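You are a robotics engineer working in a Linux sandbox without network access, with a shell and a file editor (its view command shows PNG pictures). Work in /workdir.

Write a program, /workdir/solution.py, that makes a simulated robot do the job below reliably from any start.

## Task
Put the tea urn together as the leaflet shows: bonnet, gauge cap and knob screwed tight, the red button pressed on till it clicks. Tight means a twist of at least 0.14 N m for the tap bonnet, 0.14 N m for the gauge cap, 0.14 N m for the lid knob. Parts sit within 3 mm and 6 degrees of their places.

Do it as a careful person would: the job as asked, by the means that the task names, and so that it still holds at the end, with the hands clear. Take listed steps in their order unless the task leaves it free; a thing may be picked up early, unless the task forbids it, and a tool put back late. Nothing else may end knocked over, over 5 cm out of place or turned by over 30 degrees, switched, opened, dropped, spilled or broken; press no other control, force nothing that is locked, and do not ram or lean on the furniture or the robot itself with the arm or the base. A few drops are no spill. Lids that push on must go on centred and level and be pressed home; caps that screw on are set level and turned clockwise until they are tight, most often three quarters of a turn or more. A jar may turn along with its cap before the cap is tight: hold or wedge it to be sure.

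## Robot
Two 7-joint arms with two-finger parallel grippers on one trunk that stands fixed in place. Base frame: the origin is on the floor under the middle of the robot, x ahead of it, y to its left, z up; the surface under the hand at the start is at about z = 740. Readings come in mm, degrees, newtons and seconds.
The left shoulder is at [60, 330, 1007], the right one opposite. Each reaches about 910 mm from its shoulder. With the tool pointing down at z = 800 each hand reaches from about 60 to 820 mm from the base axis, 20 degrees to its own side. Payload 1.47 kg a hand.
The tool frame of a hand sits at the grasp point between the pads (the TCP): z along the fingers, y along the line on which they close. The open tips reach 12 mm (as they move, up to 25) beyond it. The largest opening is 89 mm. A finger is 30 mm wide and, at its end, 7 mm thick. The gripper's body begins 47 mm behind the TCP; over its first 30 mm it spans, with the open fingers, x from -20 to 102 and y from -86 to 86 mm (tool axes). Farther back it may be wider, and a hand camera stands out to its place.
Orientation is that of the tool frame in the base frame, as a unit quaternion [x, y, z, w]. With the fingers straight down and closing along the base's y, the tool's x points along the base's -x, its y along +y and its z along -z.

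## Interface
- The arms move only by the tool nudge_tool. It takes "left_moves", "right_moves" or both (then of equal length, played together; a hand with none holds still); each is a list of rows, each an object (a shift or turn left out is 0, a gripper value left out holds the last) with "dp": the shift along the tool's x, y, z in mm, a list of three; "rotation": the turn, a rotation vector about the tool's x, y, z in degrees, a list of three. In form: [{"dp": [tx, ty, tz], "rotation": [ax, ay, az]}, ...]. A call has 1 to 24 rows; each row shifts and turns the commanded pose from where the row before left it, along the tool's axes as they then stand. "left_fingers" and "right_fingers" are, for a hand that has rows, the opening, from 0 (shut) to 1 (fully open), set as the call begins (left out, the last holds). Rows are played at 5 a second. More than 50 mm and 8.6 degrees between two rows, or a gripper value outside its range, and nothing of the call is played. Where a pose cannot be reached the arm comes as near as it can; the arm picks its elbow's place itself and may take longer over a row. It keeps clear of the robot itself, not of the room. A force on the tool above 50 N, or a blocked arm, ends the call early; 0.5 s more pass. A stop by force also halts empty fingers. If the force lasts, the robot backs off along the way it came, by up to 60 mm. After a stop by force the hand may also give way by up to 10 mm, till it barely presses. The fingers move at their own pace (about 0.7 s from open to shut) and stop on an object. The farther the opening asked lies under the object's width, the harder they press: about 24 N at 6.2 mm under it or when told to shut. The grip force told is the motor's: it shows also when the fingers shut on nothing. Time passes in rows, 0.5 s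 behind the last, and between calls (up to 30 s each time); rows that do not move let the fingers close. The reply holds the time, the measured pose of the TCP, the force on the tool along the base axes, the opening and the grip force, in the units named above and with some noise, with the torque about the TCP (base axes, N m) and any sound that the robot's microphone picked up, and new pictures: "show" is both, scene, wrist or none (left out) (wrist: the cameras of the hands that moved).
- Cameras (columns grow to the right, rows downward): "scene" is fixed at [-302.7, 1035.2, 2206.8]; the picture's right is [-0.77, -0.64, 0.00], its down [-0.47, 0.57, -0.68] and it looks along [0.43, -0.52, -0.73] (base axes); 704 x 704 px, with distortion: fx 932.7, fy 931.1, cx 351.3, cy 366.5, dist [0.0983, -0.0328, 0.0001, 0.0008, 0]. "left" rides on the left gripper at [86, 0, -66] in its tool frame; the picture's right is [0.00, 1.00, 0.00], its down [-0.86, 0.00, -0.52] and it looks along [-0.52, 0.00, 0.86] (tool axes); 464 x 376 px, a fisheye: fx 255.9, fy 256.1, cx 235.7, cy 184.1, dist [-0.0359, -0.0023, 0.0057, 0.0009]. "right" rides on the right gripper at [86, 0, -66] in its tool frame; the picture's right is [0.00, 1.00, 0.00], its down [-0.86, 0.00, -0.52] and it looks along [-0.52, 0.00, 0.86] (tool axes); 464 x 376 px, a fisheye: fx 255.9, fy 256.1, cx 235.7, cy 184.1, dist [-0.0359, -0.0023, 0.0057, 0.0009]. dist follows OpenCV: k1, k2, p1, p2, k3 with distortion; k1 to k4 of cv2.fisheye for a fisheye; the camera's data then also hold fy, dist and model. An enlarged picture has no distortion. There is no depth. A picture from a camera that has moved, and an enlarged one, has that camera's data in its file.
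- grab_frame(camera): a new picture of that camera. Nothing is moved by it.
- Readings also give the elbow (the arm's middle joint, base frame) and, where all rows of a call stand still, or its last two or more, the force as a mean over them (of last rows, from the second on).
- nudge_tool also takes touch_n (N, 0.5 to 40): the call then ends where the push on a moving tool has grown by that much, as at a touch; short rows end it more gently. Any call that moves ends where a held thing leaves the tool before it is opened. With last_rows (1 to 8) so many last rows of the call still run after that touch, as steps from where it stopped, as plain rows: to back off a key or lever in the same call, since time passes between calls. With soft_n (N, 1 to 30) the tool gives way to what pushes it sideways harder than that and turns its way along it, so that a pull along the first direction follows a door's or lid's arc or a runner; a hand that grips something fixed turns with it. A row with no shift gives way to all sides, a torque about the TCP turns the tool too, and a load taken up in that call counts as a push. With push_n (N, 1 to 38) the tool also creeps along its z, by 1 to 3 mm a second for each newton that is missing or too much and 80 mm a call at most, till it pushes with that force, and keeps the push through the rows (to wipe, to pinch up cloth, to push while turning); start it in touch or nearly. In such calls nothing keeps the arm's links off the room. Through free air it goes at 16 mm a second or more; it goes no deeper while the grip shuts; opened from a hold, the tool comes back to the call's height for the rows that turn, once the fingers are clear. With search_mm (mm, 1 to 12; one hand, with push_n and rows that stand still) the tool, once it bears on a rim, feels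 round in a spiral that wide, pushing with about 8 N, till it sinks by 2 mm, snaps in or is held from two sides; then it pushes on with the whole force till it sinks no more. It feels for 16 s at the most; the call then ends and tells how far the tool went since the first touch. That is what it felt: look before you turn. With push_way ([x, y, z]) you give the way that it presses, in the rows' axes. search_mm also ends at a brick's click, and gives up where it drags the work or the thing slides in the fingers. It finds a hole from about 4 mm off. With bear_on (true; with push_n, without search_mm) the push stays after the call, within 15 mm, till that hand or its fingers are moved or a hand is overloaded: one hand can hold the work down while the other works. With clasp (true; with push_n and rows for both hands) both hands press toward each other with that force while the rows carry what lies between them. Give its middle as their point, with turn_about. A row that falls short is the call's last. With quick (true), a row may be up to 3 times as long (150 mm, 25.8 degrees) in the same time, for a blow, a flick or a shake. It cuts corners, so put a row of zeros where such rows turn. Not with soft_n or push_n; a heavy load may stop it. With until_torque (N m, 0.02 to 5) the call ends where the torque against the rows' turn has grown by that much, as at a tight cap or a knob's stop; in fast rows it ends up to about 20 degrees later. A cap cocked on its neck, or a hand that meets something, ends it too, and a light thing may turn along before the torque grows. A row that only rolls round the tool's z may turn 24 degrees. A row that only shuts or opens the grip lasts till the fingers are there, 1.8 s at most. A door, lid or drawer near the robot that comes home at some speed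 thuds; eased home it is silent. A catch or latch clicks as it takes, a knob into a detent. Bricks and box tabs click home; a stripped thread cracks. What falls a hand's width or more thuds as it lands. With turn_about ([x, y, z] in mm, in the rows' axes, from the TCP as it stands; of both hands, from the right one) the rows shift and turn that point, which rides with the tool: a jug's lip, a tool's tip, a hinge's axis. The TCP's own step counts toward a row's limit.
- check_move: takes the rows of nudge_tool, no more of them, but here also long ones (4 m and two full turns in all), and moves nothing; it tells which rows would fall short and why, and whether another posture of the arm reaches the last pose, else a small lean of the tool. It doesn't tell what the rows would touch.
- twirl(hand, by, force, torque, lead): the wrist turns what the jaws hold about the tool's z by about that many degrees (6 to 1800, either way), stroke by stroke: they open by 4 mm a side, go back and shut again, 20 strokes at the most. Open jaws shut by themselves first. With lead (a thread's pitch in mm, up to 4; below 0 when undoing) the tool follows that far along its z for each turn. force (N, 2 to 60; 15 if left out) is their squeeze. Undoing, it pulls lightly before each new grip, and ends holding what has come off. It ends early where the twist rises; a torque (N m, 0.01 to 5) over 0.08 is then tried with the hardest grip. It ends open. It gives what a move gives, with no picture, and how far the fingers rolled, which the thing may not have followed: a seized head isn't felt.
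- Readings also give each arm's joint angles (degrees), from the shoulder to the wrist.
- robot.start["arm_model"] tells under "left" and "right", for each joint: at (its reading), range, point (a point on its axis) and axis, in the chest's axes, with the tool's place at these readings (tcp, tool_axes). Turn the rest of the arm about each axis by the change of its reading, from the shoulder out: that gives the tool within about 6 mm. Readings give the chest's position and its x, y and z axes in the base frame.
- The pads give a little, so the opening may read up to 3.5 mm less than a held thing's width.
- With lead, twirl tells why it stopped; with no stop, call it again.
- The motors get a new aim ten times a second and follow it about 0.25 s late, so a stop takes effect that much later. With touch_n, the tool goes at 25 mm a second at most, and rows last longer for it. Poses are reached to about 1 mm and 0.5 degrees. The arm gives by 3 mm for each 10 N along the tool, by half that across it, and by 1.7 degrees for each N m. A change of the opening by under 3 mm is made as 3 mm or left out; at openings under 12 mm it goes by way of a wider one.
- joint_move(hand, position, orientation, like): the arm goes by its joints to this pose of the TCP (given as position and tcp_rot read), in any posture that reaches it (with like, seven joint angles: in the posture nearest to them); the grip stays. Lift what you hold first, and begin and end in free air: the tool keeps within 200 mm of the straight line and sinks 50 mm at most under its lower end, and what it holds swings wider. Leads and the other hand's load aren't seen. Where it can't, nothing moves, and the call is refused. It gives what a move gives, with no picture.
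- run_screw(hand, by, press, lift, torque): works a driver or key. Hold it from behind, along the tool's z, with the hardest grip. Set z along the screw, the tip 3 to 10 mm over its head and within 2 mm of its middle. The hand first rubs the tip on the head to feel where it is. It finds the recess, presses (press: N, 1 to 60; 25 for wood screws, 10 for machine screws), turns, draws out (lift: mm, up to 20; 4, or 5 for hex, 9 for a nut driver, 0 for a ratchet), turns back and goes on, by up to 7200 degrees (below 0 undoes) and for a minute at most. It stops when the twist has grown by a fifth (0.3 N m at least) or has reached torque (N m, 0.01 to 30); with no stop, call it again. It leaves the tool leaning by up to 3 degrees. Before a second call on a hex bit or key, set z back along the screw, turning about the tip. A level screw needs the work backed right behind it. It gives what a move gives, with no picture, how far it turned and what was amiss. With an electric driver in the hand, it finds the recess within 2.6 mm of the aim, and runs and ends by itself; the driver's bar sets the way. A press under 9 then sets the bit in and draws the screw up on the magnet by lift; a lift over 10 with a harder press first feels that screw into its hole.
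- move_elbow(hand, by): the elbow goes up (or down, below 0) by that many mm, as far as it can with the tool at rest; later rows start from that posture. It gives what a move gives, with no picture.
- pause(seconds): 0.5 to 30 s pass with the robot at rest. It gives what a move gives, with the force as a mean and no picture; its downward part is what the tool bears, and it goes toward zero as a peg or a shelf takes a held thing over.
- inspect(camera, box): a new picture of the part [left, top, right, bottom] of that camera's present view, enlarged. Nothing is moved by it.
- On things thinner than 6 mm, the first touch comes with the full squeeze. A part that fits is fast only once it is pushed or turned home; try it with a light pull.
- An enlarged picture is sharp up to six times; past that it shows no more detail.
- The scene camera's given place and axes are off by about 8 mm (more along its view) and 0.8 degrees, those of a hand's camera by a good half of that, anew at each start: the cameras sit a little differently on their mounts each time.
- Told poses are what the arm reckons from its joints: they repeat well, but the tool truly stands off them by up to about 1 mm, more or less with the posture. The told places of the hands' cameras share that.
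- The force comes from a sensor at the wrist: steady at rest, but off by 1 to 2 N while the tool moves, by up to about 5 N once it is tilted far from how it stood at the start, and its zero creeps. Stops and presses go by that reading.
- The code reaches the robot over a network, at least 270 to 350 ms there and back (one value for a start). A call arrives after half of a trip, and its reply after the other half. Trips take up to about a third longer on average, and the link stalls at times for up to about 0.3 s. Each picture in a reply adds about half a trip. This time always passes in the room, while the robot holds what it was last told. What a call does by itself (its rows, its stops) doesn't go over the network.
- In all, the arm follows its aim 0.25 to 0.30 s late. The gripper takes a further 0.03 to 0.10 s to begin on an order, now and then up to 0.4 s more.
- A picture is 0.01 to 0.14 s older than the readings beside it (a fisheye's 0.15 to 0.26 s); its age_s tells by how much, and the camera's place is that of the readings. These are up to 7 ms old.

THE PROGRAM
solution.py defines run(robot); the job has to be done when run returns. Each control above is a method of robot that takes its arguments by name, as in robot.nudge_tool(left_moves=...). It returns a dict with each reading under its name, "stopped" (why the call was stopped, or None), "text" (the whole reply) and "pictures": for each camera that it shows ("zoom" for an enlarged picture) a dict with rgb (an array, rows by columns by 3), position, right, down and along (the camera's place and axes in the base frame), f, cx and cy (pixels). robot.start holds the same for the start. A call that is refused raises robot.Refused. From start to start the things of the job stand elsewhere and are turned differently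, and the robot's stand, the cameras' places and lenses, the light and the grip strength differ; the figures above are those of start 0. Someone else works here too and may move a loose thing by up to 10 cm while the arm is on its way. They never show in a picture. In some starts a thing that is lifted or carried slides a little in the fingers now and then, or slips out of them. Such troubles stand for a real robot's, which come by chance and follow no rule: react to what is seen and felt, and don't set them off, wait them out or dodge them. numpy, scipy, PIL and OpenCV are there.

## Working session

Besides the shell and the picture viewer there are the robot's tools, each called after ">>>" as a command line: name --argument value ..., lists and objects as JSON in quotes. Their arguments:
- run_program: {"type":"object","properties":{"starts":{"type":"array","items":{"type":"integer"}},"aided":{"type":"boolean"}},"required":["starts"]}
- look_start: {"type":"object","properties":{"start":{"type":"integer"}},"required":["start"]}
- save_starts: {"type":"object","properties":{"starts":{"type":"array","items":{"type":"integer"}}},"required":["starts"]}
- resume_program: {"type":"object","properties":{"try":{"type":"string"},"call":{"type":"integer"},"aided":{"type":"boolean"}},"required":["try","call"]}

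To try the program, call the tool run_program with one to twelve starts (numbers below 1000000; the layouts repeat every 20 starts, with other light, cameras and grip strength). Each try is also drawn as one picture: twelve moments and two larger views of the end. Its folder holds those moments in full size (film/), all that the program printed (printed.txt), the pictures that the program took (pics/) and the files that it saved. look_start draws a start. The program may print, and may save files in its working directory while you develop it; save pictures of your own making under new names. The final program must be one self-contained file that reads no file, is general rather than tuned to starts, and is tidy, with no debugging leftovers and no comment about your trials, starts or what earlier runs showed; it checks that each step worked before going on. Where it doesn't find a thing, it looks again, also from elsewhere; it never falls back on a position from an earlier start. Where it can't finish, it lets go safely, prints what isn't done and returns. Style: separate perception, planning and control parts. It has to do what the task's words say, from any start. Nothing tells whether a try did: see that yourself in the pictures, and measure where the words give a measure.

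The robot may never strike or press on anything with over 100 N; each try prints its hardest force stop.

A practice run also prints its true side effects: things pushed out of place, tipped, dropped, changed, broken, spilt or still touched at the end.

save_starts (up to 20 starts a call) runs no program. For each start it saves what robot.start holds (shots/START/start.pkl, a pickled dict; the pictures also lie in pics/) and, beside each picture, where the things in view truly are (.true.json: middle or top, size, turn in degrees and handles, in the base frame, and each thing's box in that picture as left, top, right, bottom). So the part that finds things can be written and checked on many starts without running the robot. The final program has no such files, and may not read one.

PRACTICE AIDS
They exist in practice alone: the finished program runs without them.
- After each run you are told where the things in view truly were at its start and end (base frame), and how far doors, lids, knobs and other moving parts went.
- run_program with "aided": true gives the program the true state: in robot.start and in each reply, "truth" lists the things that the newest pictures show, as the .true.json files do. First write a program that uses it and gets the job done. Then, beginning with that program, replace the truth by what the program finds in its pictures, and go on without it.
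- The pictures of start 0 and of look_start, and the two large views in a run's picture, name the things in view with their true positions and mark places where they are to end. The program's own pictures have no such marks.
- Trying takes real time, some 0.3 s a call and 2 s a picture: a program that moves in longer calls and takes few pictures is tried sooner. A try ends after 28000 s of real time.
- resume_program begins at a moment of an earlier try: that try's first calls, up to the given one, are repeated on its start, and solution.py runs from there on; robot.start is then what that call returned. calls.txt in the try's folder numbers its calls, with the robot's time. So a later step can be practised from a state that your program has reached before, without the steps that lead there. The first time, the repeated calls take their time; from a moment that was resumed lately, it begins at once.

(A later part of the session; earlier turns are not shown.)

```bash
cd /workdir; cat src/00_geometry.py src/10_models.py
```

```text
"""Puts the tea urn together in the leaflet's order.

Parts of this file: geometry, models, perception, planning, control, the job.
Units are mm, degrees, newtons and N m. A pose is a 4 x 4 matrix in the base frame.
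"""
import itertools
import math
from dataclasses import dataclass, field, replace
from functools import cached_property

import cv2
import numpy as np
from scipy.optimize import linear_sum_assignment
from scipy.spatial.transform import Rotation

# ======================================================================================
# Geometry
# ======================================================================================

UP = np.array([0.0, 0.0, 1.0])


def shift(x=0.0, y=0.0, z=0.0):
    pose = np.eye(4)
    pose[:3, 3] = x, y, z
    return pose


def turn(x=0.0, y=0.0, z=0.0):
    """The turn given by a rotation vector in degrees."""
    pose = np.eye(4)
    pose[:3, :3] = cv2.Rodrigues(np.radians([x, y, z]))[0]
    return pose


def nudge(values):
    """The pose of six values: a shift and a rotation vector."""
    return shift(*values[:3]) @ turn(*values[3:6])


def about(point, pose):
    """The same motion with this point for its origin."""
    return shift(*point) @ pose @ shift(*np.negative(point))


def inverse(pose):
    return np.linalg.inv(pose)


def apply(pose, points):
    return np.asarray(points, float) @ pose[:3, :3].T + pose[:3, 3]


def place_of(pose):
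    return pose[:3, 3].copy()


def rotation_of(pose):
    return np.degrees(Rotation.from_matrix(pose[:3, :3]).as_rotvec())


def yaw_of(pose):
    return math.degrees(math.atan2(pose[1, 0], pose[0, 0]))


def tilt_of(pose):
    return math.degrees(math.acos(np.clip(pose[2, 2], -1, 1)))


def wrap(angle, period=360.0):
    return (angle + period / 2) % period - period / 2


def norm(vector):
    return float(np.linalg.norm(vector))


def unit(vectors):
    return vectors / (np.linalg.norm(vectors, axis=-1, keepdims=True) + 1e-12)


def blend(first, second, share):
    """The pose that lies this share of the straight way from one pose to another."""
    pose = first @ turn(*(share * rotation_of(inverse(first) @ second)))
    pose[:3, 3] = (1 - share) * first[:3, 3] + share * second[:3, 3]
    return pose


def mismatch(first, second):
    """How far two poses are apart, a degree counting as a millimetre and a half."""
    return max(norm((first - second)[:3, 3]), 1.5 * norm(rotation_of(inverse(first) @ second)))


def line(first, last, step, swivel=8.0):
    """Poses along the straight way, at most a step and a swivel apart, the first left out."""
    count = math.ceil(max(norm((last - first)[:3, 3]) / step, norm(rotation_of(inverse(first) @ last)) / swivel, 1))
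    return [blend(first, last, (i + 1) / count) for i in range(count)]


def attitude(yaw, pitch=0.0):
    """Fingers down. At yaw 0 the camera is on the robot's side; pitch leans the hand to that side."""
    return turn(z=yaw) @ turn(y=180 - pitch)


@dataclass(frozen=True)
class Tube:
    """An upright cylinder, hollow if it has an inner radius."""
    outer: float
    low: float
    high: float
    inner: float = 0.0
    at: tuple = (0.0, 0.0)

    def distance(self, points):
        radius = np.hypot(points[..., 0] - self.at[0], points[..., 1] - self.at[1])
        across = np.maximum(radius - self.outer, self.inner - radius) if self.inner else radius - self.outer
        along = np.maximum(self.low - points[..., 2], points[..., 2] - self.high)
        return np.hypot(np.maximum(across, 0), np.maximum(along, 0)) + np.minimum(np.maximum(across, along), 0)

    def outline(self, eye):
        """Its two flanks, as an eye at this place sees them."""
        towards = eye[:2] - self.at
        lean = math.acos(min(1.0, self.outer / max(norm(towards), 1e-6)))
        angles = math.atan2(towards[1], towards[0]) + np.array([-lean, lean])
        sides = np.add(self.at, self.outer * np.stack([np.cos(angles), np.sin(angles)], axis=1))
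        return np.vstack([segment((*side, self.low), (*side, self.high)) for side in sides])

    def skin(self, step):
        return np.vstack([circle(self.outer, z, self.at, step)[:, :3] for z in spaced(self.low, self.high, step)])


@dataclass(frozen=True)
class Block:
    """A box given by its spans along x, y and z."""
    x: tuple
    y: tuple
    z: tuple

    def distance(self, points):
        spans = np.sort([self.x, self.y, self.z])
        beyond = np.maximum(spans[:, 0] - points, points - spans[:, 1])
        return np.linalg.norm(np.maximum(beyond, 0), axis=-1) + np.minimum(beyond.max(axis=-1), 0)

    def skin(self, step):
        points = np.array(list(itertools.product(*(spaced(*span, step) for span in (self.x, self.y, self.z)))))
        return points[self.distance(points) > -1e-6]


@dataclass(frozen=True)
class Puck:
    """An upright cylinder with rounded edges. One that is open below stands on something else."""
    outer: float
    low: float
    high: float
    rounding: float
    open_below: bool = False

    def distance(self, points):
        core = Tube(self.outer - self.rounding, self.low + self.rounding, self.high - self.rounding)
        return core.distance(points) - self.rounding

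    def skin(self, step):
        return Tube(self.outer, self.low, self.high).skin(step)

    def outline(self, eye):
        edges = [Tube(self.outer, self.low + self.rounding, self.high - self.rounding).outline(eye)]
        for end, side in [(self.high, 1), (self.low, -1)][:2 - self.open_below]:
            rows = circle(self.outer, end)
            outward, towards = rows[:, :3] * (1, 1, 0) / self.outer, eye - rows[:, :3]
            slope = np.arctan(-(towards * outward).sum(axis=1) / (towards[:, 2] + 1e-9))
            rows[:, :3] = outward * (self.outer - self.rounding * (1 - np.cos(slope)))[:, None]
            rows[:, 2] = end + self.rounding * (np.sin(slope) - side)
            edges.append(rows[side * slope > 0])
        return np.vstack(edges)


@dataclass(frozen=True)
class Ground:
    """Things of unknown height, given by each cell's distance from the ground that they cover."""
    gaps: np.ndarray
    corner: tuple
    step: float

    def distance(self, points):
        cells = ((points[:, :2] - self.corner) / self.step).astype(int)
        columns, rows = np.clip(cells, 0, np.array(self.gaps.shape[::-1]) - 1).T
        return self.gaps[rows, columns]


def spaced(first, last, step):
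    return np.linspace(first, last, math.ceil(abs(last - first) / step) + 1)


def circle(radius, z, at=(0.0, 0.0), step=None):
    """Edge points of a level circle, as rows of place and direction."""
    count = math.ceil(2 * math.pi * radius / step) if step else int(24 + radius)
    angle = np.arange(count) * 2 * math.pi / count
    cos, sin = np.cos(angle), np.sin(angle)
    return np.stack([at[0] + radius * cos, at[1] + radius * sin, 0 * cos + z, -sin, cos, 0 * cos], axis=1)


def segment(first, last):
    first, last = np.array(first, float), np.array(last, float)
    count = int(4 + norm(last - first) / 4)
    shares = np.linspace(0.1, 0.9, count)[:, None]
    return np.hstack([first + shares * (last - first), np.tile(unit(last - first), (count, 1))])


def rectangle(x, y, z):
    corners = [(x[0], y[0], z), (x[1], y[0], z), (x[1], y[1], z), (x[0], y[1], z)]
    return np.vstack([segment(corners[i - 1], corners[i]) for i in range(4)])


def uprights(xs, ys, z):
    return np.vstack([segment((x, y, z[0]), (x, y, z[1])) for x in xs for y in ys])


@dataclass(frozen=True)
class Shape:
    """Solids (they hide things and are kept clear of) and the edges that show in pictures.

    Pucks show their outlines, and the tubes listed as rounds their flanks, wherever the eye is.
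    """
    solids: list
    edges: list = ()
    rounds: list = ()

    def distance(self, points):
        return np.min([solid.distance(points) for solid in self.solids], axis=0)

    def skin(self, step=8.0):
        return np.vstack([solid.skin(step) for solid in self.solids])

    @cached_property
    def size(self):
        """How far it reaches from its origin."""
        return float(np.linalg.norm(self.skin(40), axis=1).max())

    def outline(self, eye):
        """The edge points that an eye at this place in the shape's frame would look for."""
        pucks = [solid for solid in self.solids if isinstance(solid, Puck)]
        return np.vstack([*self.edges, *(body.outline(eye) for body in (*pucks, *self.rounds))])

    def hides(self, points, eye):
        """Which points this shape hides from the eye, all in its own frame."""
        ways = unit(eye - points)
        ends = np.linalg.norm(eye - points, axis=1) - 5
        gone, hidden = np.full(len(points), 1.0), np.zeros(len(points), bool)
        for _ in range(40):
            clear = self.distance(points + gone[:, None] * ways)
            hidden |= (clear < -0.15) & (gone < ends)
            gone += np.maximum(clear, 0.7)
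        return hidden


# ======================================================================================
# Models: the urn, its parts and the hand
# ======================================================================================

TABLE = 740.0

# The urn's frame lies on the table under the middle of its body; the tap points along -x.
TAP, GAUGE, MIDDLE = (-140.0, 0.0), (0.0, -110.0), (0.0, 0.0)
TAP_TOP, GAUGE_TOP, SOCKET_TOP, RIM_TOP, LEDGE = 145.0, 256.0, 125.0, 251.0, 232.5


def both(span):
    return span, (-span[1], -span[0])


def mouth(outer, inner, top, depth, at=MIDDLE):
    wall = Tube(outer, top - depth, top, inner, at)
    return Shape([wall], [circle(outer, top, at), circle(inner, top, at)], [wall])


def hub_disc(radius, height):
    hub = Tube(9, 3, height, 5)
    return Shape([Tube(radius, 0, 3, 5), hub], [circle(radius, 3), circle(9, height), circle(5, height)], [hub])


PLATE = Shape(
    [Block((-186, 85), (-84, 84), (0, 6))] + [Block((-178, -101), y, (6, 12)) for y in both((29.9, 34))],
    [segment((-186, -84, z), (-186, 84, z)) for z in (0, 6)]
    + [segment((-186, y, 6), (-60, y, 6)) for y in (-84, 84)])
RAILS = Shape(
    PLATE.solids,
    PLATE.edges[1:] + [segment((-178, y, 11.6), (-101, y, 11.6)) for y in (-34, -30, 30, 34)]
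    + [uprights([-178.2], (-34.2, -29.8, 29.8, 34.2), (7, 11))])
TAP_MOUTH = mouth(12.6, 9.9, TAP_TOP, 17, TAP)
GAUGE_MOUTH = mouth(10.5, 7.9, GAUGE_TOP, 16, GAUGE)
GAUGE_SOCKET = mouth(10.5, 7.9, SOCKET_TOP, 16, GAUGE)
RIM = Shape([Tube(83.5, 228, RIM_TOP, 81), Tube(83.5, 228, LEDGE, 72)], [circle(83.5, RIM_TOP), circle(72, LEDGE)])
URN = Shape(
    [*PLATE.solids, *RIM.solids, Tube(75, 0, 110), Tube(75, 110, LEDGE, 72),
     Tube(12.6, 112, TAP_TOP, 9.9, TAP), Tube(6, 98, 112, 0, TAP), Block((-130, -70), (-7, 7), (116, 130)),
     Tube(10.5, 236, GAUGE_TOP, 7.9, GAUGE), Block((-5, 5), (-100, -82), (238, 247)),
     Tube(10.5, 103, SOCKET_TOP, 7.9, GAUGE), Block((-4, 4), (-100, -72), (110, 120))],
    [*PLATE.edges, *RIM.edges, *TAP_MOUTH.edges, *GAUGE_MOUTH.edges])

PAN = Shape(
    [Block((-37.4, 37.4), (-27.9, 27.9), (0, 3))]
    + [Block(x, (-27.9, 27.9), (0, 20)) for x in both((34.5, 37.4))]
    + [Block((-37.4, 37.4), y, (0, 20)) for y in both((25, 27.9))],
    [rectangle((-37.4, 37.4), (-27.9, 27.9), z) for z in (0, 20)] + [rectangle((-34.5, 34.5), (-25, 25), 20)])
GRID = Shape(
    [Block((-33.5, 33.5), (-24, 24), (11, 14))]
    + [Block((-33.5, 33.5), y, (0, 14)) for y in both((21, 24))]
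    + [Block(x, (-8, 8), (14, 27)) for x in both((29.5, 33.5))],
    [rectangle((-33.5, 33.5), (-24, 24), 14)] + [rectangle(x, (-8, 8), 27) for x in both((29.5, 33.5))]
    + [rectangle((-33.5, 33.5), y, 0) for y in both((21, 24))]
    + [segment((x, -21, 11), (x, 21, 11)) for x in (-33.5, 33.5)]
    + [uprights((-33.5, 33.5), (-24, -21, 21, 24), (0, 12)), uprights((-33, -29.5, 29.5, 33), (-8, 8), (15, 27))])
PLUNGER = Shape([Puck(8.2, 0, 12, 0.1), Puck(4.05, 11, 46, 1.4, open_below=True)])
SPRING = Shape([Puck(7.05, 0.3, 12.5, 0.1)])
BONNET = Shape([Puck(16.9, 0, 16.3, 2)], [circle(4.7, 16.3)])
BUTTON = Shape([Puck(10.9, 0, 14, 1.6)])
GLASS = Shape([Tube(6, 0, 155, 3)], [circle(6, 155), circle(3.2, 155), circle(6, 0)], [Tube(6, 0, 155)])
HOLDER_TOP = 35.0
HOLDER = Shape([Block((-25, 25), (-25, 25), (0, HOLDER_TOP))], [rectangle((-25, 25), (-25, 25), HOLDER_TOP)])
CAP = Shape([Puck(15, 0, 27.8, 1.3)])
STEM = Shape([Tube(25, 0, 5), Tube(13, 52, 55), Tube(4.5, 0, 118), Tube(3, 0, 122)],
             [circle(25, 5), circle(13, 55), circle(3, 122)], [Tube(4.5, 12, 52), Tube(4.5, 55, 118)])
BASKET = Shape([Tube(55, 0, 45, 53), Tube(55, 0, 3.5, 5)], [circle(55, 45), circle(4.9, 3.5), circle(55, 0)])
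RING = Shape([Tube(79.5, 0, 10, 72)], [circle(radius, z) for radius in (72, 79.5) for z in (0, 10)])
LID = Shape([Tube(79.7, 0, 3), Tube(40, 0, 14), Tube(10, 0, 29), Tube(2.5, 0, 39)],
            [circle(79.7, 3), circle(10, 29), circle(2.5, 39)], [Tube(10, 19, 29), Tube(2.5, 29, 39)])
KNOB = Shape([Puck(18, 0, 22, 2)])

# The upper ends of fitted parts that others go over, in the parts' own frames.
PLUNGER_TIP = Shape([Puck(4.05, 28, 46, 1.4, open_below=True)])
STEM_TIP = Shape([Tube(4.5, 100, 118), Tube(3, 100, 122)], [circle(3, 122)], [Tube(4.5, 104, 118)])
STUD = Shape(LID.solids[2:], LID.edges[1:], LID.rounds)


@dataclass(frozen=True)
class Gate:
    """Something that a part has to pass on its way down."""
    shape: Shape
    level: float                    # how high the part's foot is when the two meet
    place: tuple = (0.0, 0.0, 0.0)  # of the shape, in the urn's frame


@dataclass(frozen=True, eq=False)
class Part:
    """A part of the urn. Its frame lies in the middle of its foot."""
    name: str
    shape: Shape
    site: tuple            # where its foot belongs, in the urn's frame
    gates: tuple
    width: float           # what the pads take between them
    floor: float           # how far down on it the finger tips may reach
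    pitches: tuple         # how far the hand may lean while it holds it
    grips: tuple = ((0.0, 0.0),)
    oblong: bool = False
    colour: str = None     # for telling it from things of like shape
    stands: float = 0.0    # height of its foot above the table while it waits
    drop: float = 0.0      # how far above its site the fingers have to let it go
    snaps: bool = False
    thread: float = 0.0    # how far it sinks as it is screwed on
    lead: float = 2.0      # how far it sinks with each turn
    push: float = 4.0      # how hard it is pressed down as it is tightened
    aside: float = 0.0     # how far it is held aside so that it doesn't hide its gates
    tilts: tuple = (0,)    # how it may lie after a fall, turned about its x
    leans: tuple = ()      # how it may also come to stand in its holder or lean on it
    marks: list = ()       # more edges, which tell these ways apart
    waist: float = None    # where along its z it is held to be turned upright

    @cached_property
    def skin(self):
        return self.shape.skin()

    @cached_property
    def all_round(self):
        return replace(self.shape, edges=[*self.shape.edges, *self.marks])

    def lying(self, tilt):
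        """Its pose with this tilt on a level ground, its middle over the origin. The more it leans in a holder, the higher it jams."""
        pose = turn(x=tilt) @ shift(z=-self.height / 2)
        raised = max(self.stands, HOLDER_TOP - 180 / tilt) if 0 < tilt < 45 else 0.0
        return shift(z=raised - apply(pose, self.skin)[:, 2].min()) @ pose

    @cached_property
    def girth(self):
        """How wide it is along its x at the waist."""
        skin = self.shape.skin(1.5)
        return float(np.ptp(skin[abs(skin[:, 2] - self.waist) < 1, 0]))

    @property
    def tipping(self):
        """The tilt from which it would surely still fall back onto its foot."""
        return 0.6 * math.degrees(math.atan2(self.skin[:, 1].max(), self.height / 2))

    @property
    def fastens(self):
        return bool(self.thread) or self.snaps

    @property
    def sign(self):
        """The shape that it is found by on the table."""
        return HOLDER if self.stands else self.shape

    @property
    def radius(self):
        return float(np.hypot(*self.skin[:, :2].T).max())

    @property
    def height(self):
        return float(self.skin[:, 2].max())

    @property
    def rest(self):
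        """How high its foot is at the end of the way down."""
        return self.site[2] + self.drop + self.thread

    @property
    def hover(self):
        """Where it is held, from its site, while the hand looks at both."""
        foot = 290 if self.aside else max(54, self.gates[0].level + 12 + 0.4 * self.radius)
        return np.array([-30.0 * self.oblong, 0, foot - self.site[2]])

    @property
    def over(self):
        """How high its foot is as it comes in over its site."""
        return max(self.gates[0].level, RIM_TOP if self.aside else 0) + 11

    @property
    def entry(self):
        """From where the hand comes to that place: the pan and its grid go in under the tap."""
        return np.array([-32.0 * self.oblong, 0, 0])


PAN_SITE, PLUNGER_SITE, STEM_SITE, LID_SITE = (*TAP, 6), (*TAP, 122), (*MIDDLE, 110), (*MIDDLE, 242.7)
OVER_STEM, INTO_RIM = (Gate(STEM_TIP, 232, STEM_SITE),), (Gate(RIM, RIM_TOP),)
LEANING, ANY_LEAN, TUMBLING = (10, 18), (0, 12, 24), (0, 90, 180)
PARTS = [
    Part("drip pan", PAN, PAN_SITE, (Gate(RAILS, 12.5),),
         width=56, floor=9, pitches=(32,), grips=((-29, 0),), oblong=True,
         tilts=TUMBLING, marks=[uprights((-37.4, 37.4), (-27.9, 27.9), (0, 20))], waist=10),
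    Part("drip grid", GRID, (*TAP, 10), (Gate(PAN, 26, PAN_SITE),),
         width=16, floor=18.3, pitches=(28,), grips=((-31.5, 0),), oblong=True,
         tilts=(*TUMBLING, 141), marks=[segment((-33.5, y, 11), (33.5, y, 11)) for y in (-21, 21)], waist=13),
    Part("tap plunger", PLUNGER, PLUNGER_SITE, (Gate(TAP_MOUTH, TAP_TOP),),
         width=8, floor=30, pitches=LEANING,
         tilts=(0, 97), waist=28),
    Part("tap spring", SPRING, (*TAP, 134), (Gate(PLUNGER_TIP, 168, PLUNGER_SITE),),
         width=14, floor=5, pitches=LEANING, drop=8,
         tilts=(0, 90), marks=[circle(5.4, z) for z in (0.3, 12.5)] + [circle(7.05, z) for z in (2.5, 5, 7.5, 10)], waist=6.4),
    Part("tap bonnet", BONNET, (*TAP, 136), (Gate(PLUNGER_TIP, 156, PLUNGER_SITE), Gate(TAP_MOUTH, TAP_TOP)),
         width=34, floor=2.5, pitches=LEANING, colour="black", thread=6,
         tilts=TUMBLING, marks=[circle(12.9, 0)], waist=8),
    Part("red tap button", BUTTON, (*TAP, 159), (Gate(PLUNGER_TIP, 168, PLUNGER_SITE),),
         width=22, floor=3, pitches=LEANING, colour="red", snaps=True,
         tilts=TUMBLING, marks=[circle(4.2, 0)], waist=7),
    Part("gauge tube", GLASS, (*GAUGE, 116), (Gate(GAUGE_MOUTH, GAUGE_TOP), Gate(GAUGE_SOCKET, SOCKET_TOP)),
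         width=12, floor=141, pitches=(*ANY_LEAN, 36), stands=5, drop=3,
         tilts=(0, 90), leans=(5, 10, 15, 20, 101, 106, 112), marks=[circle(3.2, 0)], waist=151.5),
    Part("gauge cap", CAP, (*GAUGE, 248), (Gate(GAUGE_MOUTH, GAUGE_TOP + 0.4),),
         width=30, floor=12, pitches=ANY_LEAN, colour="blue", thread=6,
         tilts=TUMBLING, marks=[circle(10.9, 0)], waist=14),
    Part("pump stem", STEM, STEM_SITE, INTO_RIM,
         width=9, floor=100, pitches=ANY_LEAN,
         tilts=(0, 100), marks=[circle(25, 0), circle(13, 52)], waist=85),
    Part("leaf basket", BASKET, (*MIDDLE, 165), OVER_STEM,
         width=5, floor=34, pitches=(0,), grips=((0, 53), (0, -53)), drop=15, aside=60),
    Part("white filter disc", hub_disc(49, 32), (*MIDDLE, 169), OVER_STEM,
         width=18, floor=17, pitches=(0, 12), aside=55),
    Part("water spreader", hub_disc(57, 16), (*MIDDLE, 210), OVER_STEM,
         width=18, floor=5, pitches=(0, 12), aside=60),
    Part("sealing ring", RING, (*MIDDLE, LEDGE), INTO_RIM,
         width=9, floor=5, pitches=(0,), grips=((0, 75), (0, -75)), drop=15),
    Part("urn lid", LID, LID_SITE, INTO_RIM,
         width=20, floor=19, pitches=(0, 12), aside=35),
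    Part("lid knob", KNOB, (*MIDDLE, 271.5), (Gate(STUD, 281.5, LID_SITE),),
         width=36, floor=5, pitches=ANY_LEAN, colour="black", thread=5, lead=1.25, push=14,
         tilts=TUMBLING, marks=[circle(3.1, 0)], waist=11),
]
(DRIP_PAN, DRIP_GRID, TAP_PLUNGER, TAP_SPRING, TAP_BONNET, TAP_BUTTON, GAUGE_TUBE, GAUGE_CAP, PUMP_STEM,
 LEAF_BASKET, FILTER_DISC, SPREADER, SEALING_RING, URN_LID, LID_KNOB) = PARTS

# The robot's own stand, from the table's level under its middle, and an arm's base under its shoulder.
PLATFORM = Shape([Block((-300, 155), (-700, 700), (-100, 0))])
ARM_BASE = Shape([Tube(85, 0, 340)])

FULL_OPENING = 88.8
PAD_HALF_WIDTH = 16.0


def tip_reach(gap):
    """How far the finger tips reach beyond the TCP: they swing on links 55 mm long."""
    return math.sqrt(55 ** 2 - (35.5 - (FULL_OPENING - gap) / 2) ** 2) - 30.0


def gripper_shape(gap):
    """The gripper, in the tool frame."""
    tip, side = tip_reach(gap), gap / 2
    solids = [Block((-26, 26), (-51, 51), (-85, -47)), Block((-37, 37), (-51, 51), (-185, -85)),
              Block((-56, -32), (-17, 17), (-120, -83))]
    joint, knuckle = np.array([side + 11, tip - 47]), np.array([48 + 0.385 * gap, -44 - 0.34 * gap])
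    solids += [Block((-16, 16), y, (tip - 41, tip)) for y in both((side, side + 7))]
    solids += [Block((-11, 11), y, (tip - 54, tip - 9)) for y in both((side, side + 14))]
    for share in np.linspace(0, 1, 4):
        y, z = joint + share * (knuckle - joint)
        solids += [Block((-10, 10), span, (z - 12, z + 7)) for span in both((y - 7, y + 7))]
    return Shape(solids)


def hand_shape(gap):
    """The gripper with its camera."""
    return Shape([*gripper_shape(gap).solids, Block((90, 110), (-13, 13), (-100, -67)), Block((37, 90), (-13, 13), (-125, -80))])
```

```bash
cd /workdir; cat src/20_perception.py
```

```text
# ======================================================================================
# Perception: fitting the models' edges to pictures
# ======================================================================================

def edge_field(image, floor):
    """The direction of the edge at each pixel, its angle doubled; about 1 long where the edge is clear."""
    dx, dy = (cv2.Sobel(image, cv2.CV_32F, *order, scale=1 / 8) for order in ((1, 0), (0, 1)))
    xx, yy, xy = ((a * b).sum(axis=2) for a, b in ((dx, dx), (dy, dy), (dx, dy)))
    return np.dstack([yy - xx, -2 * xy]) / (xx + yy + floor ** 2)[..., None]


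def doubled(directions):
    """Directions in a plane, in the form in which an edge field holds them."""
    x, y = unit(directions).T
    return np.stack([x * x - y * y, 2 * x * y], axis=1)


class View:
    """One picture with its camera."""

    def __init__(self, picture, place, mount, blockers=()):
        self.rgb = picture["rgb"]
        self.fisheye = picture.get("model") == "fisheye"
        self.focal = np.array([picture["f"], picture.get("fy", picture["f"])])
        self.centre = np.array([picture["cx"], picture["cy"]])
        self.bend = picture.get("dist")
        self.told = shift(*place)
        self.told[:3, :3] = Rotation.from_matrix(np.stack([picture[k] for k in ("right", "down", "along")], 1)).as_matrix()
        self.pose = self.told @ mount
        self.blockers = list(blockers)
        self.grain = 1.0 if self.fisheye else 1.6
        self.image = cv2.GaussianBlur(np.sqrt(self.rgb.astype(np.float32) * 255), (0, 0), 0.75 * self.grain)
        steps = np.linalg.norm(self.image[:, 1:] - self.image[:, :-1], axis=2)
        self.noise = max(float(np.percentile(steps, 35)), 0.3)
        self.blurs = {}

    def blurred_edges(self, blur):
        if blur not in self.blurs:
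            self.blurs[blur] = cv2.GaussianBlur(edge_field(self.image, 3 * self.noise), (0, 0), blur)
        return self.blurs[blur]

    def pixels(self, points):
        """Where points given in the camera's frame show."""
        if self.fisheye:
            off = np.hypot(points[..., 0], points[..., 1]) + 1e-9
            angle = np.arctan2(off, points[..., 2])
            flat = points[..., :2] * (angle * np.polyval([*self.bend[::-1], 1], angle ** 2) / off)[..., None]
        else:
            flat = points[..., :2] / np.maximum(points[..., 2:], 1.0)
        return flat * self.focal + self.centre

    def project(self, points):
        return self.pixels(apply(inverse(self.pose), points))

    def inside(self, pixels, margin=3):
        height, width = self.rgb.shape[:2]
        within = (pixels > margin).all(-1) & (pixels < (width - 1 - margin, height - 1 - margin)).all(-1)
        return within & (np.linalg.norm(pixels - self.centre, axis=-1) < 250) if self.fisheye else within

    def tint(self):
        """Each pixel's brightness, redness and blueness, counted from those of the blue table."""
        red, green, blue = cv2.split(np.log(cv2.GaussianBlur(self.rgb.astype(np.float32), (0, 0), 1.0) + 4))
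        tint = np.dstack([green, red - green, blue - green])
        return tint - np.median(tint[abs(blue - red - np.percentile(blue - red, 88)) < 0.08], axis=0)

    def clear(self):
        """One for the pixels in which no blocker shows, else zero."""
        mask = np.ones(self.rgb.shape[:2], np.float32)
        for shape, pose in self.blockers:
            for solid in shape.solids:
                points = apply(inverse(self.pose) @ pose, solid.skin(15))
                points = points[unit(points)[:, 2] > 0.3]
                if len(points):
                    cv2.fillConvexPoly(mask, cv2.convexHull(self.pixels(points).astype(np.int32)), 0)
        return cv2.erode(mask, np.ones((5, 5), np.uint8))

    def edge_points(self, shape, pose):
        """The shape's edge points, in its own frame, that this view should show."""
        eye = apply(inverse(pose), place_of(self.pose))
        rows = shape.outline(eye)
        rows = rows[self.inside(self.project(apply(pose, rows[:, :3])))]
        for blocker, where in [(shape, pose), *self.blockers]:
            back = inverse(where)
            rows = rows[~blocker.hides(apply(back @ pose, rows[:, :3]), apply(back, place_of(self.pose)))]
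        return rows

    def nearest_edges(self, pixels, normals, reach):
        """How far along each normal the best edge lies, and how far it stands out of the noise."""
        offsets = np.arange(-reach - 1, reach + 1.01, 0.5) * self.grain
        spots = (pixels[:, None] + normals[:, None] * offsets[:, None]).astype(np.float32)
        along = np.stack([-normals[:, 1], normals[:, 0]], 1)[:, None].astype(np.float32) * self.grain
        profile = sum(cv2.remap(self.image, spots + k * along, None, cv2.INTER_CUBIC, borderMode=cv2.BORDER_REPLICATE)
                      for k in (-1, 0, 1)) / 3
        slope = np.linalg.norm(profile[:, 2:] - profile[:, :-2], axis=2) / self.grain
        before, here, after, offsets = slope[:, :-2], slope[:, 1:-1], slope[:, 2:], offsets[2:-2]
        merit = here * (here >= after) * (here > before) * np.exp(-0.5 * (offsets / (0.6 * reach * self.grain)) ** 2)
        best = np.arange(len(pixels)), merit.argmax(axis=1)
        fine = 0.25 * (before[best] - after[best]) / np.minimum(before[best] - 2 * here[best] + after[best], -1e-6)
        found = merit[best] > 0
        return (offsets[best[1]] / self.grain + fine) * found, here[best] * found / self.noise


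@dataclass
class Fit:
    values: np.ndarray
    support: float   # the share of the edge points that lie on an edge in the picture
    count: int = 0


def fit_edges(sightings, model, spread, values, reaches):
    """Finds the values for which the shapes' edges lie on the edges in the pictures.

    Sightings are pairs of view and shape. model(values) sets the views' poses, if it has a say in
    them, and gives each shape's pose. The values are expected within their spread around zero.
    """
    def project(trial, ahead=0.0):
        return [view.project(apply(pose, rows[:, :3] + ahead * rows[:, 3:])) / view.grain
                for (view, _), pose, rows in zip(sightings, model(trial), edges)]

    for reach in reaches:
        edges = [view.edge_points(shape, pose) for (view, shape), pose in zip(sightings, model(values))]
        if sum(map(len, edges)) < 12:
            return Fit(values, 0.0)
        pixels = project(values)
        normals = [unit(ahead - here)[:, ::-1] * (1, -1) for here, ahead in zip(pixels, project(values, 0.1))]
        found = [view.nearest_edges(here * view.grain, normal, reach)
                 for (view, _), here, normal in zip(sightings, pixels, normals) if len(here)]
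        offsets, strengths = (np.concatenate(column) for column in zip(*found))
        pixels, normals = np.vstack(pixels), np.vstack(normals)
        slopes = np.stack([((np.vstack(project(values + step)) - pixels) * normals).sum(1) / 0.01
                           for step in 0.01 * np.eye(len(values))], axis=1)
        trust = np.clip(strengths / 3 - 0.6, 0, 1)
        step = np.zeros(len(values))
        for _ in range(6):
            misses = offsets - slopes @ step
            weights = trust / (1 + (misses / (0.25 * reach)) ** 2) ** 2
            normal_matrix = slopes.T @ (slopes * weights[:, None]) + np.diag(spread ** -2)
            step = np.linalg.solve(normal_matrix, slopes.T @ (weights * offsets) - values / spread ** 2)
        values = values + step
    model(values)
    return Fit(values, float(np.mean(trust * (abs(misses) < 0.6 * reach))), len(trust))


def sweep(view, shape, model, spread, grid, blur):
    """For each row of the grid, in spreads, how well the shape's edges run along edges in the picture."""
    pose = model(0 * spread)
    rows = view.edge_points(shape, pose)
    if len(rows) < 12:
        return np.zeros(len(grid))
    pixels = view.project(apply(pose, rows[:, :3]))
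    ways = doubled(view.project(apply(pose, rows[:, :3] + 0.1 * rows[:, 3:])) - pixels)
    slopes = np.stack([view.project(apply(model(values), rows[:, :3])) - pixels for values in np.diag(spread)])
    spots = (pixels + np.tensordot(grid, slopes, 1)).astype(np.float32)
    return (cv2.remap(view.blurred_edges(blur), spots, None, cv2.INTER_LINEAR) * ways).sum(axis=2).mean(axis=1)


def scan(view, shape, model, spread):
    """Of a grid of values, the ones at which most of the shape's edges run along edges in the picture."""
    points = view.edge_points(shape, model(0 * spread))[:, :3]
    if len(points) < 12:
        return 0 * spread
    pixels = view.project(apply(model(0 * spread), points))
    spans = np.array([norm(view.project(apply(model(values), points)) - pixels) for values in np.diag(spread)])
    spans, step = spans / math.sqrt(len(points)), 1.5 * view.grain
    while np.prod(2 * (3 * spans // step) + 1) > 9000:
        step *= 1.1
    grid = np.array(list(itertools.product(*(np.arange(-(3 * span // step), 3 * span // step + 1) * step / span for span in spans))))
    scores = sweep(view, shape, model, spread, grid, step / 2)
    return grid[np.argmax(scores / max(scores.max(), 1e-3) - 0.02 * (grid ** 2).sum(axis=1))] * spread


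def refine(views, shape, pose, spread, pivot=(0, 0, 0)):
    """Fits a shape's pose and tells the share of its edges that show.

    The spread tells how far it may shift along its own axes and turn about them, at the pivot.
    """
    free = np.flatnonzero(spread)
    spread = np.array(spread, float)[free]

    def moved(values):
        return pose @ about(pivot, nudge(np.eye(6)[free].T @ values))

    fit = fit_edges([(view, shape) for view in views], lambda values: [moved(values)] * len(views), spread,
                    scan(views[0], shape, moved, spread), (6, 4, 3, 2, 1.5))
    return moved(fit.values), fit.support


# Brightness, redness and blueness of surfaces, counted from the table's.
PALETTE = {"table": (0, 0, 0), "grey": (0.1, 0.2, -0.18), "black": (-0.6, 0.18, -0.15),
           "red": (-0.5, 1.1, -0.2), "blue": (-0.3, -0.3, 0.3), "green": (0, 0, -0.9)}


def likeness(tint, colour):
    """How sure it is that a tint is of this colour rather than of another one."""
    odds = {name: np.exp(-np.linalg.norm((tint - values) * (0.4, 1, 1), axis=-1) / 0.05) for name, values in PALETTE.items()}
    return odds[colour] / sum(odds.values())


class Chart:
    """Several views, laid onto level planes over a patch of the table."""

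    def __init__(self, views, low, high, step):
        self.views, self.step = views, step
        self.x, self.y = (np.arange(low[i], high[i], 4 * step)[:, None] + step * np.arange(4) for i in range(2))
        self.nodes = np.meshgrid(self.x.mean(axis=1), self.y.mean(axis=1))
        self.x, self.y = self.x.ravel(), self.y.ravel()
        self.clears, self.tints = [view.clear() for view in views], [view.tint() for view in views]
        self.planes = {}

    def laid(self, layers, height):
        """For each view, its layer on the plane at this height, and how well it sees each spot."""
        nodes = np.dstack([*self.nodes, np.full_like(self.nodes[0], TABLE + height)])
        for view, layer, clear in zip(self.views, layers, self.clears):
            pixels = view.project(nodes)
            near = view.inside(pixels, 6) * np.minimum(1, 450 / np.linalg.norm(nodes - place_of(view.pose), axis=2)) ** 3
            pixels, near = (cv2.resize(coarse.astype(np.float32), None, fx=4, fy=4) for coarse in (pixels, near))
            flat, seen = (cv2.remap(image, pixels, None, cv2.INTER_LINEAR) for image in (layer, clear))
            yield flat, (seen * near)[..., None]

    def edges(self, height):
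        if height not in self.planes:
            total, count = 0.0, 0.15
            for view, (flat, weight) in zip(self.views, self.laid([view.image for view in self.views], height)):
                total, count = total + weight * edge_field(flat, 4 * view.noise), count + weight
            self.planes[height] = total / count
        return self.planes[height]

    def mean(self, layers, height):
        laid = list(self.laid(layers, height))
        return sum(flat.reshape(*weight.shape[:2], -1) * weight for flat, weight in laid) / (sum(weight for _, weight in laid) + 0.02)

    @cached_property
    def bare(self):
        """Where at least one view shows the table itself."""
        return np.any([(np.linalg.norm(flat[..., 1:], axis=2) < 0.1) & (weight[..., 0] > 0.1)
                       for flat, weight in self.laid(self.tints, 0)], axis=0)

    def cover(self, height):
        """For each spot on the plane at this height, the share of the views that show something other than the table."""
        return self.mean([(np.linalg.norm(tint[..., 1:], axis=2) > 0.07).astype(np.float32) for tint in self.tints], height)[..., 0]

    def backdrop(self, things):
        """The cover against which newcomers show later on, when these things may have gone."""
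        return cv2.dilate(np.minimum(self.cover(6), 1 - 0.55 * self.footprints(things, 6)), np.ones((5, 5), np.uint8))

    def newcomers(self, backdrop, things):
        """The middles of the patches that something other than these things has come to cover, the clearest first."""
        gain = (self.cover(6) - backdrop) * ~self.footprints(things, 3)
        new = cv2.morphologyEx((gain > 0.2).astype(np.uint8), cv2.MORPH_OPEN, np.ones((3, 3), np.uint8))
        count, labels = cv2.connectedComponents(cv2.morphologyEx(new, cv2.MORPH_CLOSE, np.ones((11, 11), np.uint8)))
        patches = sorted((labels == label for label in range(1, count)), key=lambda patch: -np.sum(gain[patch] ** 4))
        middles = [cv2.minAreaRect(cv2.findNonZero(patch.astype(np.uint8)))[0] for patch in patches if gain[patch].max() > 0.4]
        return [np.array([self.x[0] + column * self.step, self.y[0] + row * self.step, TABLE]) for column, row in middles]

    def footprints(self, things, margin):
        """Where these things stand, with a margin round each."""
        mask = np.zeros(self.bare.shape, np.uint8)
        for shape, pose in things:
            cells = (apply(pose, shape.skin(15))[:, :2] - (self.x[0], self.y[0])) / self.step
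            outline = cv2.convexHull(cells.astype(np.int32))
            cv2.polylines(cv2.fillConvexPoly(mask, outline, 1), [outline], True, 1, int(2 * margin / self.step))
        return mask > 0

    def ground(self, covered):
        covered = covered.astype(np.uint8)
        outside, inside = (cv2.distanceTransform(mask, cv2.DIST_L2, 3) for mask in (1 - covered, covered))
        return Ground(np.minimum(outside - inside, 1000) * self.step, (self.x[0], self.y[0]), self.step)

    def unknown(self, things):
        """The ground that something other than these things covers, and the ground that is not on the table."""
        bare = cv2.morphologyEx(self.bare.astype(np.uint8), cv2.MORPH_OPEN, np.ones((15, 15), np.uint8))
        table = cv2.fillConvexPoly(0 * bare, cv2.convexHull(cv2.findNonZero(bare)), 1)
        covered = ((table > bare) & ~self.footprints(things, 25)).astype(np.uint8)
        return self.ground(cv2.morphologyEx(covered, cv2.MORPH_OPEN, np.ones((21, 21), np.uint8))), self.ground(1 - table)

    def gather(self, layer, offsets, weights):
        """For each spot, the weighted sum of the layer at these offsets from it."""
        cells = np.round(offsets[:, :2] / self.step).astype(int)
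        half = abs(cells).max()
        kernel = np.zeros((2 * half + 1, 2 * half + 1), np.float32)
        np.add.at(kernel, tuple((cells + half).T[::-1]), weights)
        return cv2.filter2D(layer.astype(np.float32), -1, kernel, borderType=cv2.BORDER_CONSTANT)

    def match(self, shape, yaw=0.0):
        """For each spot, how well the shape's level edges would fit if it stood there."""
        rows = shape.outline(500 * UP)
        rows = rows[(abs(rows[:, 5]) < 0.1) & ~shape.hides(rows[:, :3], 500 * UP)]
        places, ways = apply(turn(z=yaw), rows[:, :3]), doubled(apply(turn(z=yaw), rows[:, 3:])[:, :2])
        heights = np.round(places[:, 2])
        return sum(self.gather(self.edges(height)[..., i], places[heights == height], ways[heights == height, i])
                   for height in np.unique(heights) for i in range(2)) / len(rows)

    def spot(self, row, column):
        return shift(self.x[column], self.y[row], TABLE)

    def peaks(self, scores, count):
        """Rows and columns of the highest local peaks."""
        peaks = np.argwhere(scores >= cv2.dilate(scores, np.ones((15, 15), np.uint8)))
        return peaks[np.argsort(-scores[tuple(peaks.T)])[:count]]


def find_rim(views, low, high, step):
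    """Where the urn stands, roughly."""
    chart = Chart(views, low, high, step)
    return chart.spot(*chart.peaks(chart.match(RIM), 1)[0])


def rate_spots(chart, part):
    """For each spot, how well the part would fit there, and at which yaw."""
    yaws = np.arange(0, 180 if part.oblong else 90 if part.stands else 1, 6)
    matches = np.stack([chart.match(part.sign, yaw) for yaw in yaws])
    around = circle(np.hypot(*part.sign.skin()[:, :2].T).max() + 9, 0)
    scores = matches.max(axis=0) * np.minimum(1, 0.25 + chart.gather(chart.bare, around, 1 / len(around)))
    if part.colour:
        tint = cv2.GaussianBlur(chart.mean(chart.tints, 0.7 * part.height), (0, 0), 0.3 * part.radius / chart.step)
        scores *= 0.25 + 0.75 * likeness(tint, part.colour)
    elif part.sign.size < 20:   # too small for its edges alone: it also has to be a speck on the bare table
        speck = cv2.GaussianBlur(chart.cover(part.height / 2), (0, 0), 0.4 * part.radius / chart.step)
        scores = np.sqrt(np.maximum(scores, 0) * speck) * (1 - chart.gather(speck, 1.15 * around, 1 / len(around))) ** 2
    return scores.astype(np.float32), yaws[matches.argmax(axis=0)]


def share_out(chart, ratings):
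    """Gives each part one of the likely spots, each spot once. Tells the pose of its sign and its score."""
    spots, reach = [], int(12 / chart.step)
    for peak in itertools.chain(*zip(*(chart.peaks(scores, 8) for scores, _ in ratings.values()))):
        if all(norm(peak - spot) > 2 * reach for spot in spots):
            spots.append(peak)

    def best_near(scores, spot):
        low = np.maximum(spot - reach, 0)
        window = scores[low[0]:spot[0] + reach + 1, low[1]:spot[1] + reach + 1]
        return tuple(low + np.unravel_index(window.argmax(), window.shape))

    merits = np.array([[scores[best_near(scores, spot)] for spot in spots] for scores, _ in ratings.values()])
    for index, choice in zip(*linear_sum_assignment(-merits ** 2)):
        part, (scores, yaws) = list(ratings.items())[index]
        cell = best_near(scores, spots[choice])
        yield part, chart.spot(*cell) @ turn(z=yaws[cell]), scores[cell]


def find_parts(chart, parts, known, misses):
    """The poses of those parts that show, the large ones being looked for first.

    Known things cover their ground. Misses are pairs of a part and a place where it turned out not to be.
    """
    found, known = {}, list(known)
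    for large, least in (True, 0.35), (False, 0.2):
        ratings = {part: rate_spots(chart, part) for part in parts if (part.sign.size > 40) == large}
        for part, (scores, _) in ratings.items():
            scores[chart.footprints(known, 8)] = 0
            scores[chart.footprints([(SPRING, pose) for missed, pose in misses if missed is part], 8)] *= 0.6
        for part, pose, score in share_out(chart, ratings) if ratings else ():
            log('spot', part.name, '%.2f' % score, place_of(pose)[:2])
            if score > least:
                found[part] = pose @ shift(z=part.stands)
                known.append((part.sign, pose))
    return found


def calibrate(views, urn):
    """How a camera sits on its mount, and where the urn stands, from views of the urn from all sides."""
    def model(values):
        for view in views:
            view.pose = view.told @ nudge(values[:6])
        return [urn @ nudge([*values[6:8], 0, 0, 0, values[8]])] * len(views)

    def guess(depth):
        """First values, from where the rim shows in each view if the camera sits this much farther ahead."""
        start = depth * np.eye(9)[2]
        model(start)
        rims = [find_rim([view], place_of(urn) - 140, place_of(urn) + 140, 2.0) for view in views]
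        slopes = [np.hstack([-(inverse(urn) @ view.told)[:2, :3], np.zeros((2, 3)), np.eye(2, 3)]) for view in views]
        misses = [place_of(inverse(urn) @ rim)[:2] for rim in rims]
        return start + np.linalg.lstsq(np.vstack(slopes), np.concatenate(misses), rcond=0.05)[0]

    spread, fits = np.array([6, 6, 10, 0.6, 0.6, 0.6, 20, 20, 2]), []
    for depth in 0, -11, 11, -22, 22:
        fits.append(fit_edges([(view, URN) for view in views], model, spread, guess(depth), (14, 12, 10, 8, 6, 4, 3, 2, 1.5, 1.5)))
        log('   calfit', depth, fits[-1].values, '%.2f' % fits[-1].support)
        if fits[-1].support > 0.75:
            break
    fit = max(fits, key=lambda fit: fit.support)
    return nudge(fit.values[:6]), model(fit.values)[0], fit.support


def find_in_hand(view, part, expected, tool):
    """The pose of a held part, which may have slid or swivelled between the pads; None if it doesn't show."""
    pads = apply(inverse(expected) @ tool, (0, 0, 15))
    swivel = 1.0 * (part.oblong or abs(pads[1]) > 10)
    as_taken, support = refine([view], part.shape, expected, (1.5, 0.3, 0.3, 0.7, 1, swivel), pads)
    slid, more = refine([view], part.shape, expected, (3, 0, 3, 0, 5, 0), pads)
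    slid, more = refine([view], part.shape, slid, (1.0, 0.3, 1.0, 0.7, 2, swivel), pads)
    log('   inhand', part.name, '%.2f %.2f' % (support, more), place_of(inverse(expected) @ slid), rotation_of(inverse(expected) @ slid))
    if max(support, more) < 0.25:
        return None
    return slid if more > support + 0.12 else as_taken


def guess_lying(views, part, point, tilt):
    """The three likeliest poses of a part that lies on the table with this tilt, its middle near a point."""
    reach, guesses, chosen = np.full(2, 10 + 0.15 * part.shape.size), [], {}
    grid = np.array(list(itertools.product(np.linspace(-1, 1, 25), repeat=2)))
    blur = norm(np.diff(views[0].project([point, point + (*reach, 0)]), axis=0)) / 30
    for yaw in range(0, 360 if tilt % 180 else 180 if part.oblong else 1, 6):
        pose = shift(*point[:2], TABLE) @ turn(z=yaw) @ part.lying(tilt)
        scores = sum(sweep(view, part.all_round, lambda values: shift(*values) @ pose, reach, grid, blur) for view in views)
        guesses.append((scores.max(), yaw, shift(*reach * grid[scores.argmax()]) @ pose))
    for _, yaw, pose in sorted(guesses, key=lambda guess: -guess[0]):
        if all(abs(wrap(yaw - other)) > 25 for other in chosen):
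            chosen[yaw] = pose
    return list(chosen.values())[:3]


def fit_lying(views, part, guess):
    """Fits a part's pose in all six ways. Each view may be off by a little on its own."""
    def moved(values):
        return about(apply(guess, (0, 0, part.height / 2)), nudge(values)) @ guess

    def model(values):
        pose = moved(values)
        return [shift(*view.pose[:3, :2] @ aside) @ pose for view, aside in zip(views, values[6:].reshape(-1, 2))]

    spread = np.array([2, 2, 3, 6, 6, 6] + [0.3, 0.3] * len(views))
    fit = fit_edges([(view, part.all_round) for view in views], model, spread, 0 * spread, (10, 8, 6, 4, 3, 3))
    log('   lying', round(tilt_of(guess)), round(yaw_of(guess)), '%.0f %.2f' % (fit.count * (fit.support - 0.5), fit.support), fit.values)
    return moved(fit.values), fit


def find_lying(views, part, point):
    """The pose of a part that lies any way up near this point on the table, or None if it doesn't show there."""
    for _ in range(3):
        fits = [fit_lying(views, part, guess) for tilt in (*part.tilts, *part.leans) for guess in guess_lying(views, part, point, tilt)]
        pose, fit = max(fits, key=lambda pair: pair[1].count * (pair[1].support - 0.5))
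        before, point = point, apply(pose, (0, 0, part.height / 2))
        if norm((point - before)[:2]) < 6 + 0.08 * part.shape.size:
            break
    if pose[2, 2] > 0 and part.shape.size * norm(pose[:2, 2]) < 2.5:
        pose = shift(*place_of(pose)) @ turn(z=yaw_of(pose))
    lowest = apply(pose, part.skin)[:, 2].min() - TABLE
    log('   found', part.name, apply(pose, (0, 0, part.height / 2)), 'tilt %.0f low %.1f sup %.2f' % (tilt_of(pose), lowest, fit.support))
    return shift(z=-lowest * (abs(lowest) < 3)) @ pose if fit.support > 0.7 else None
```

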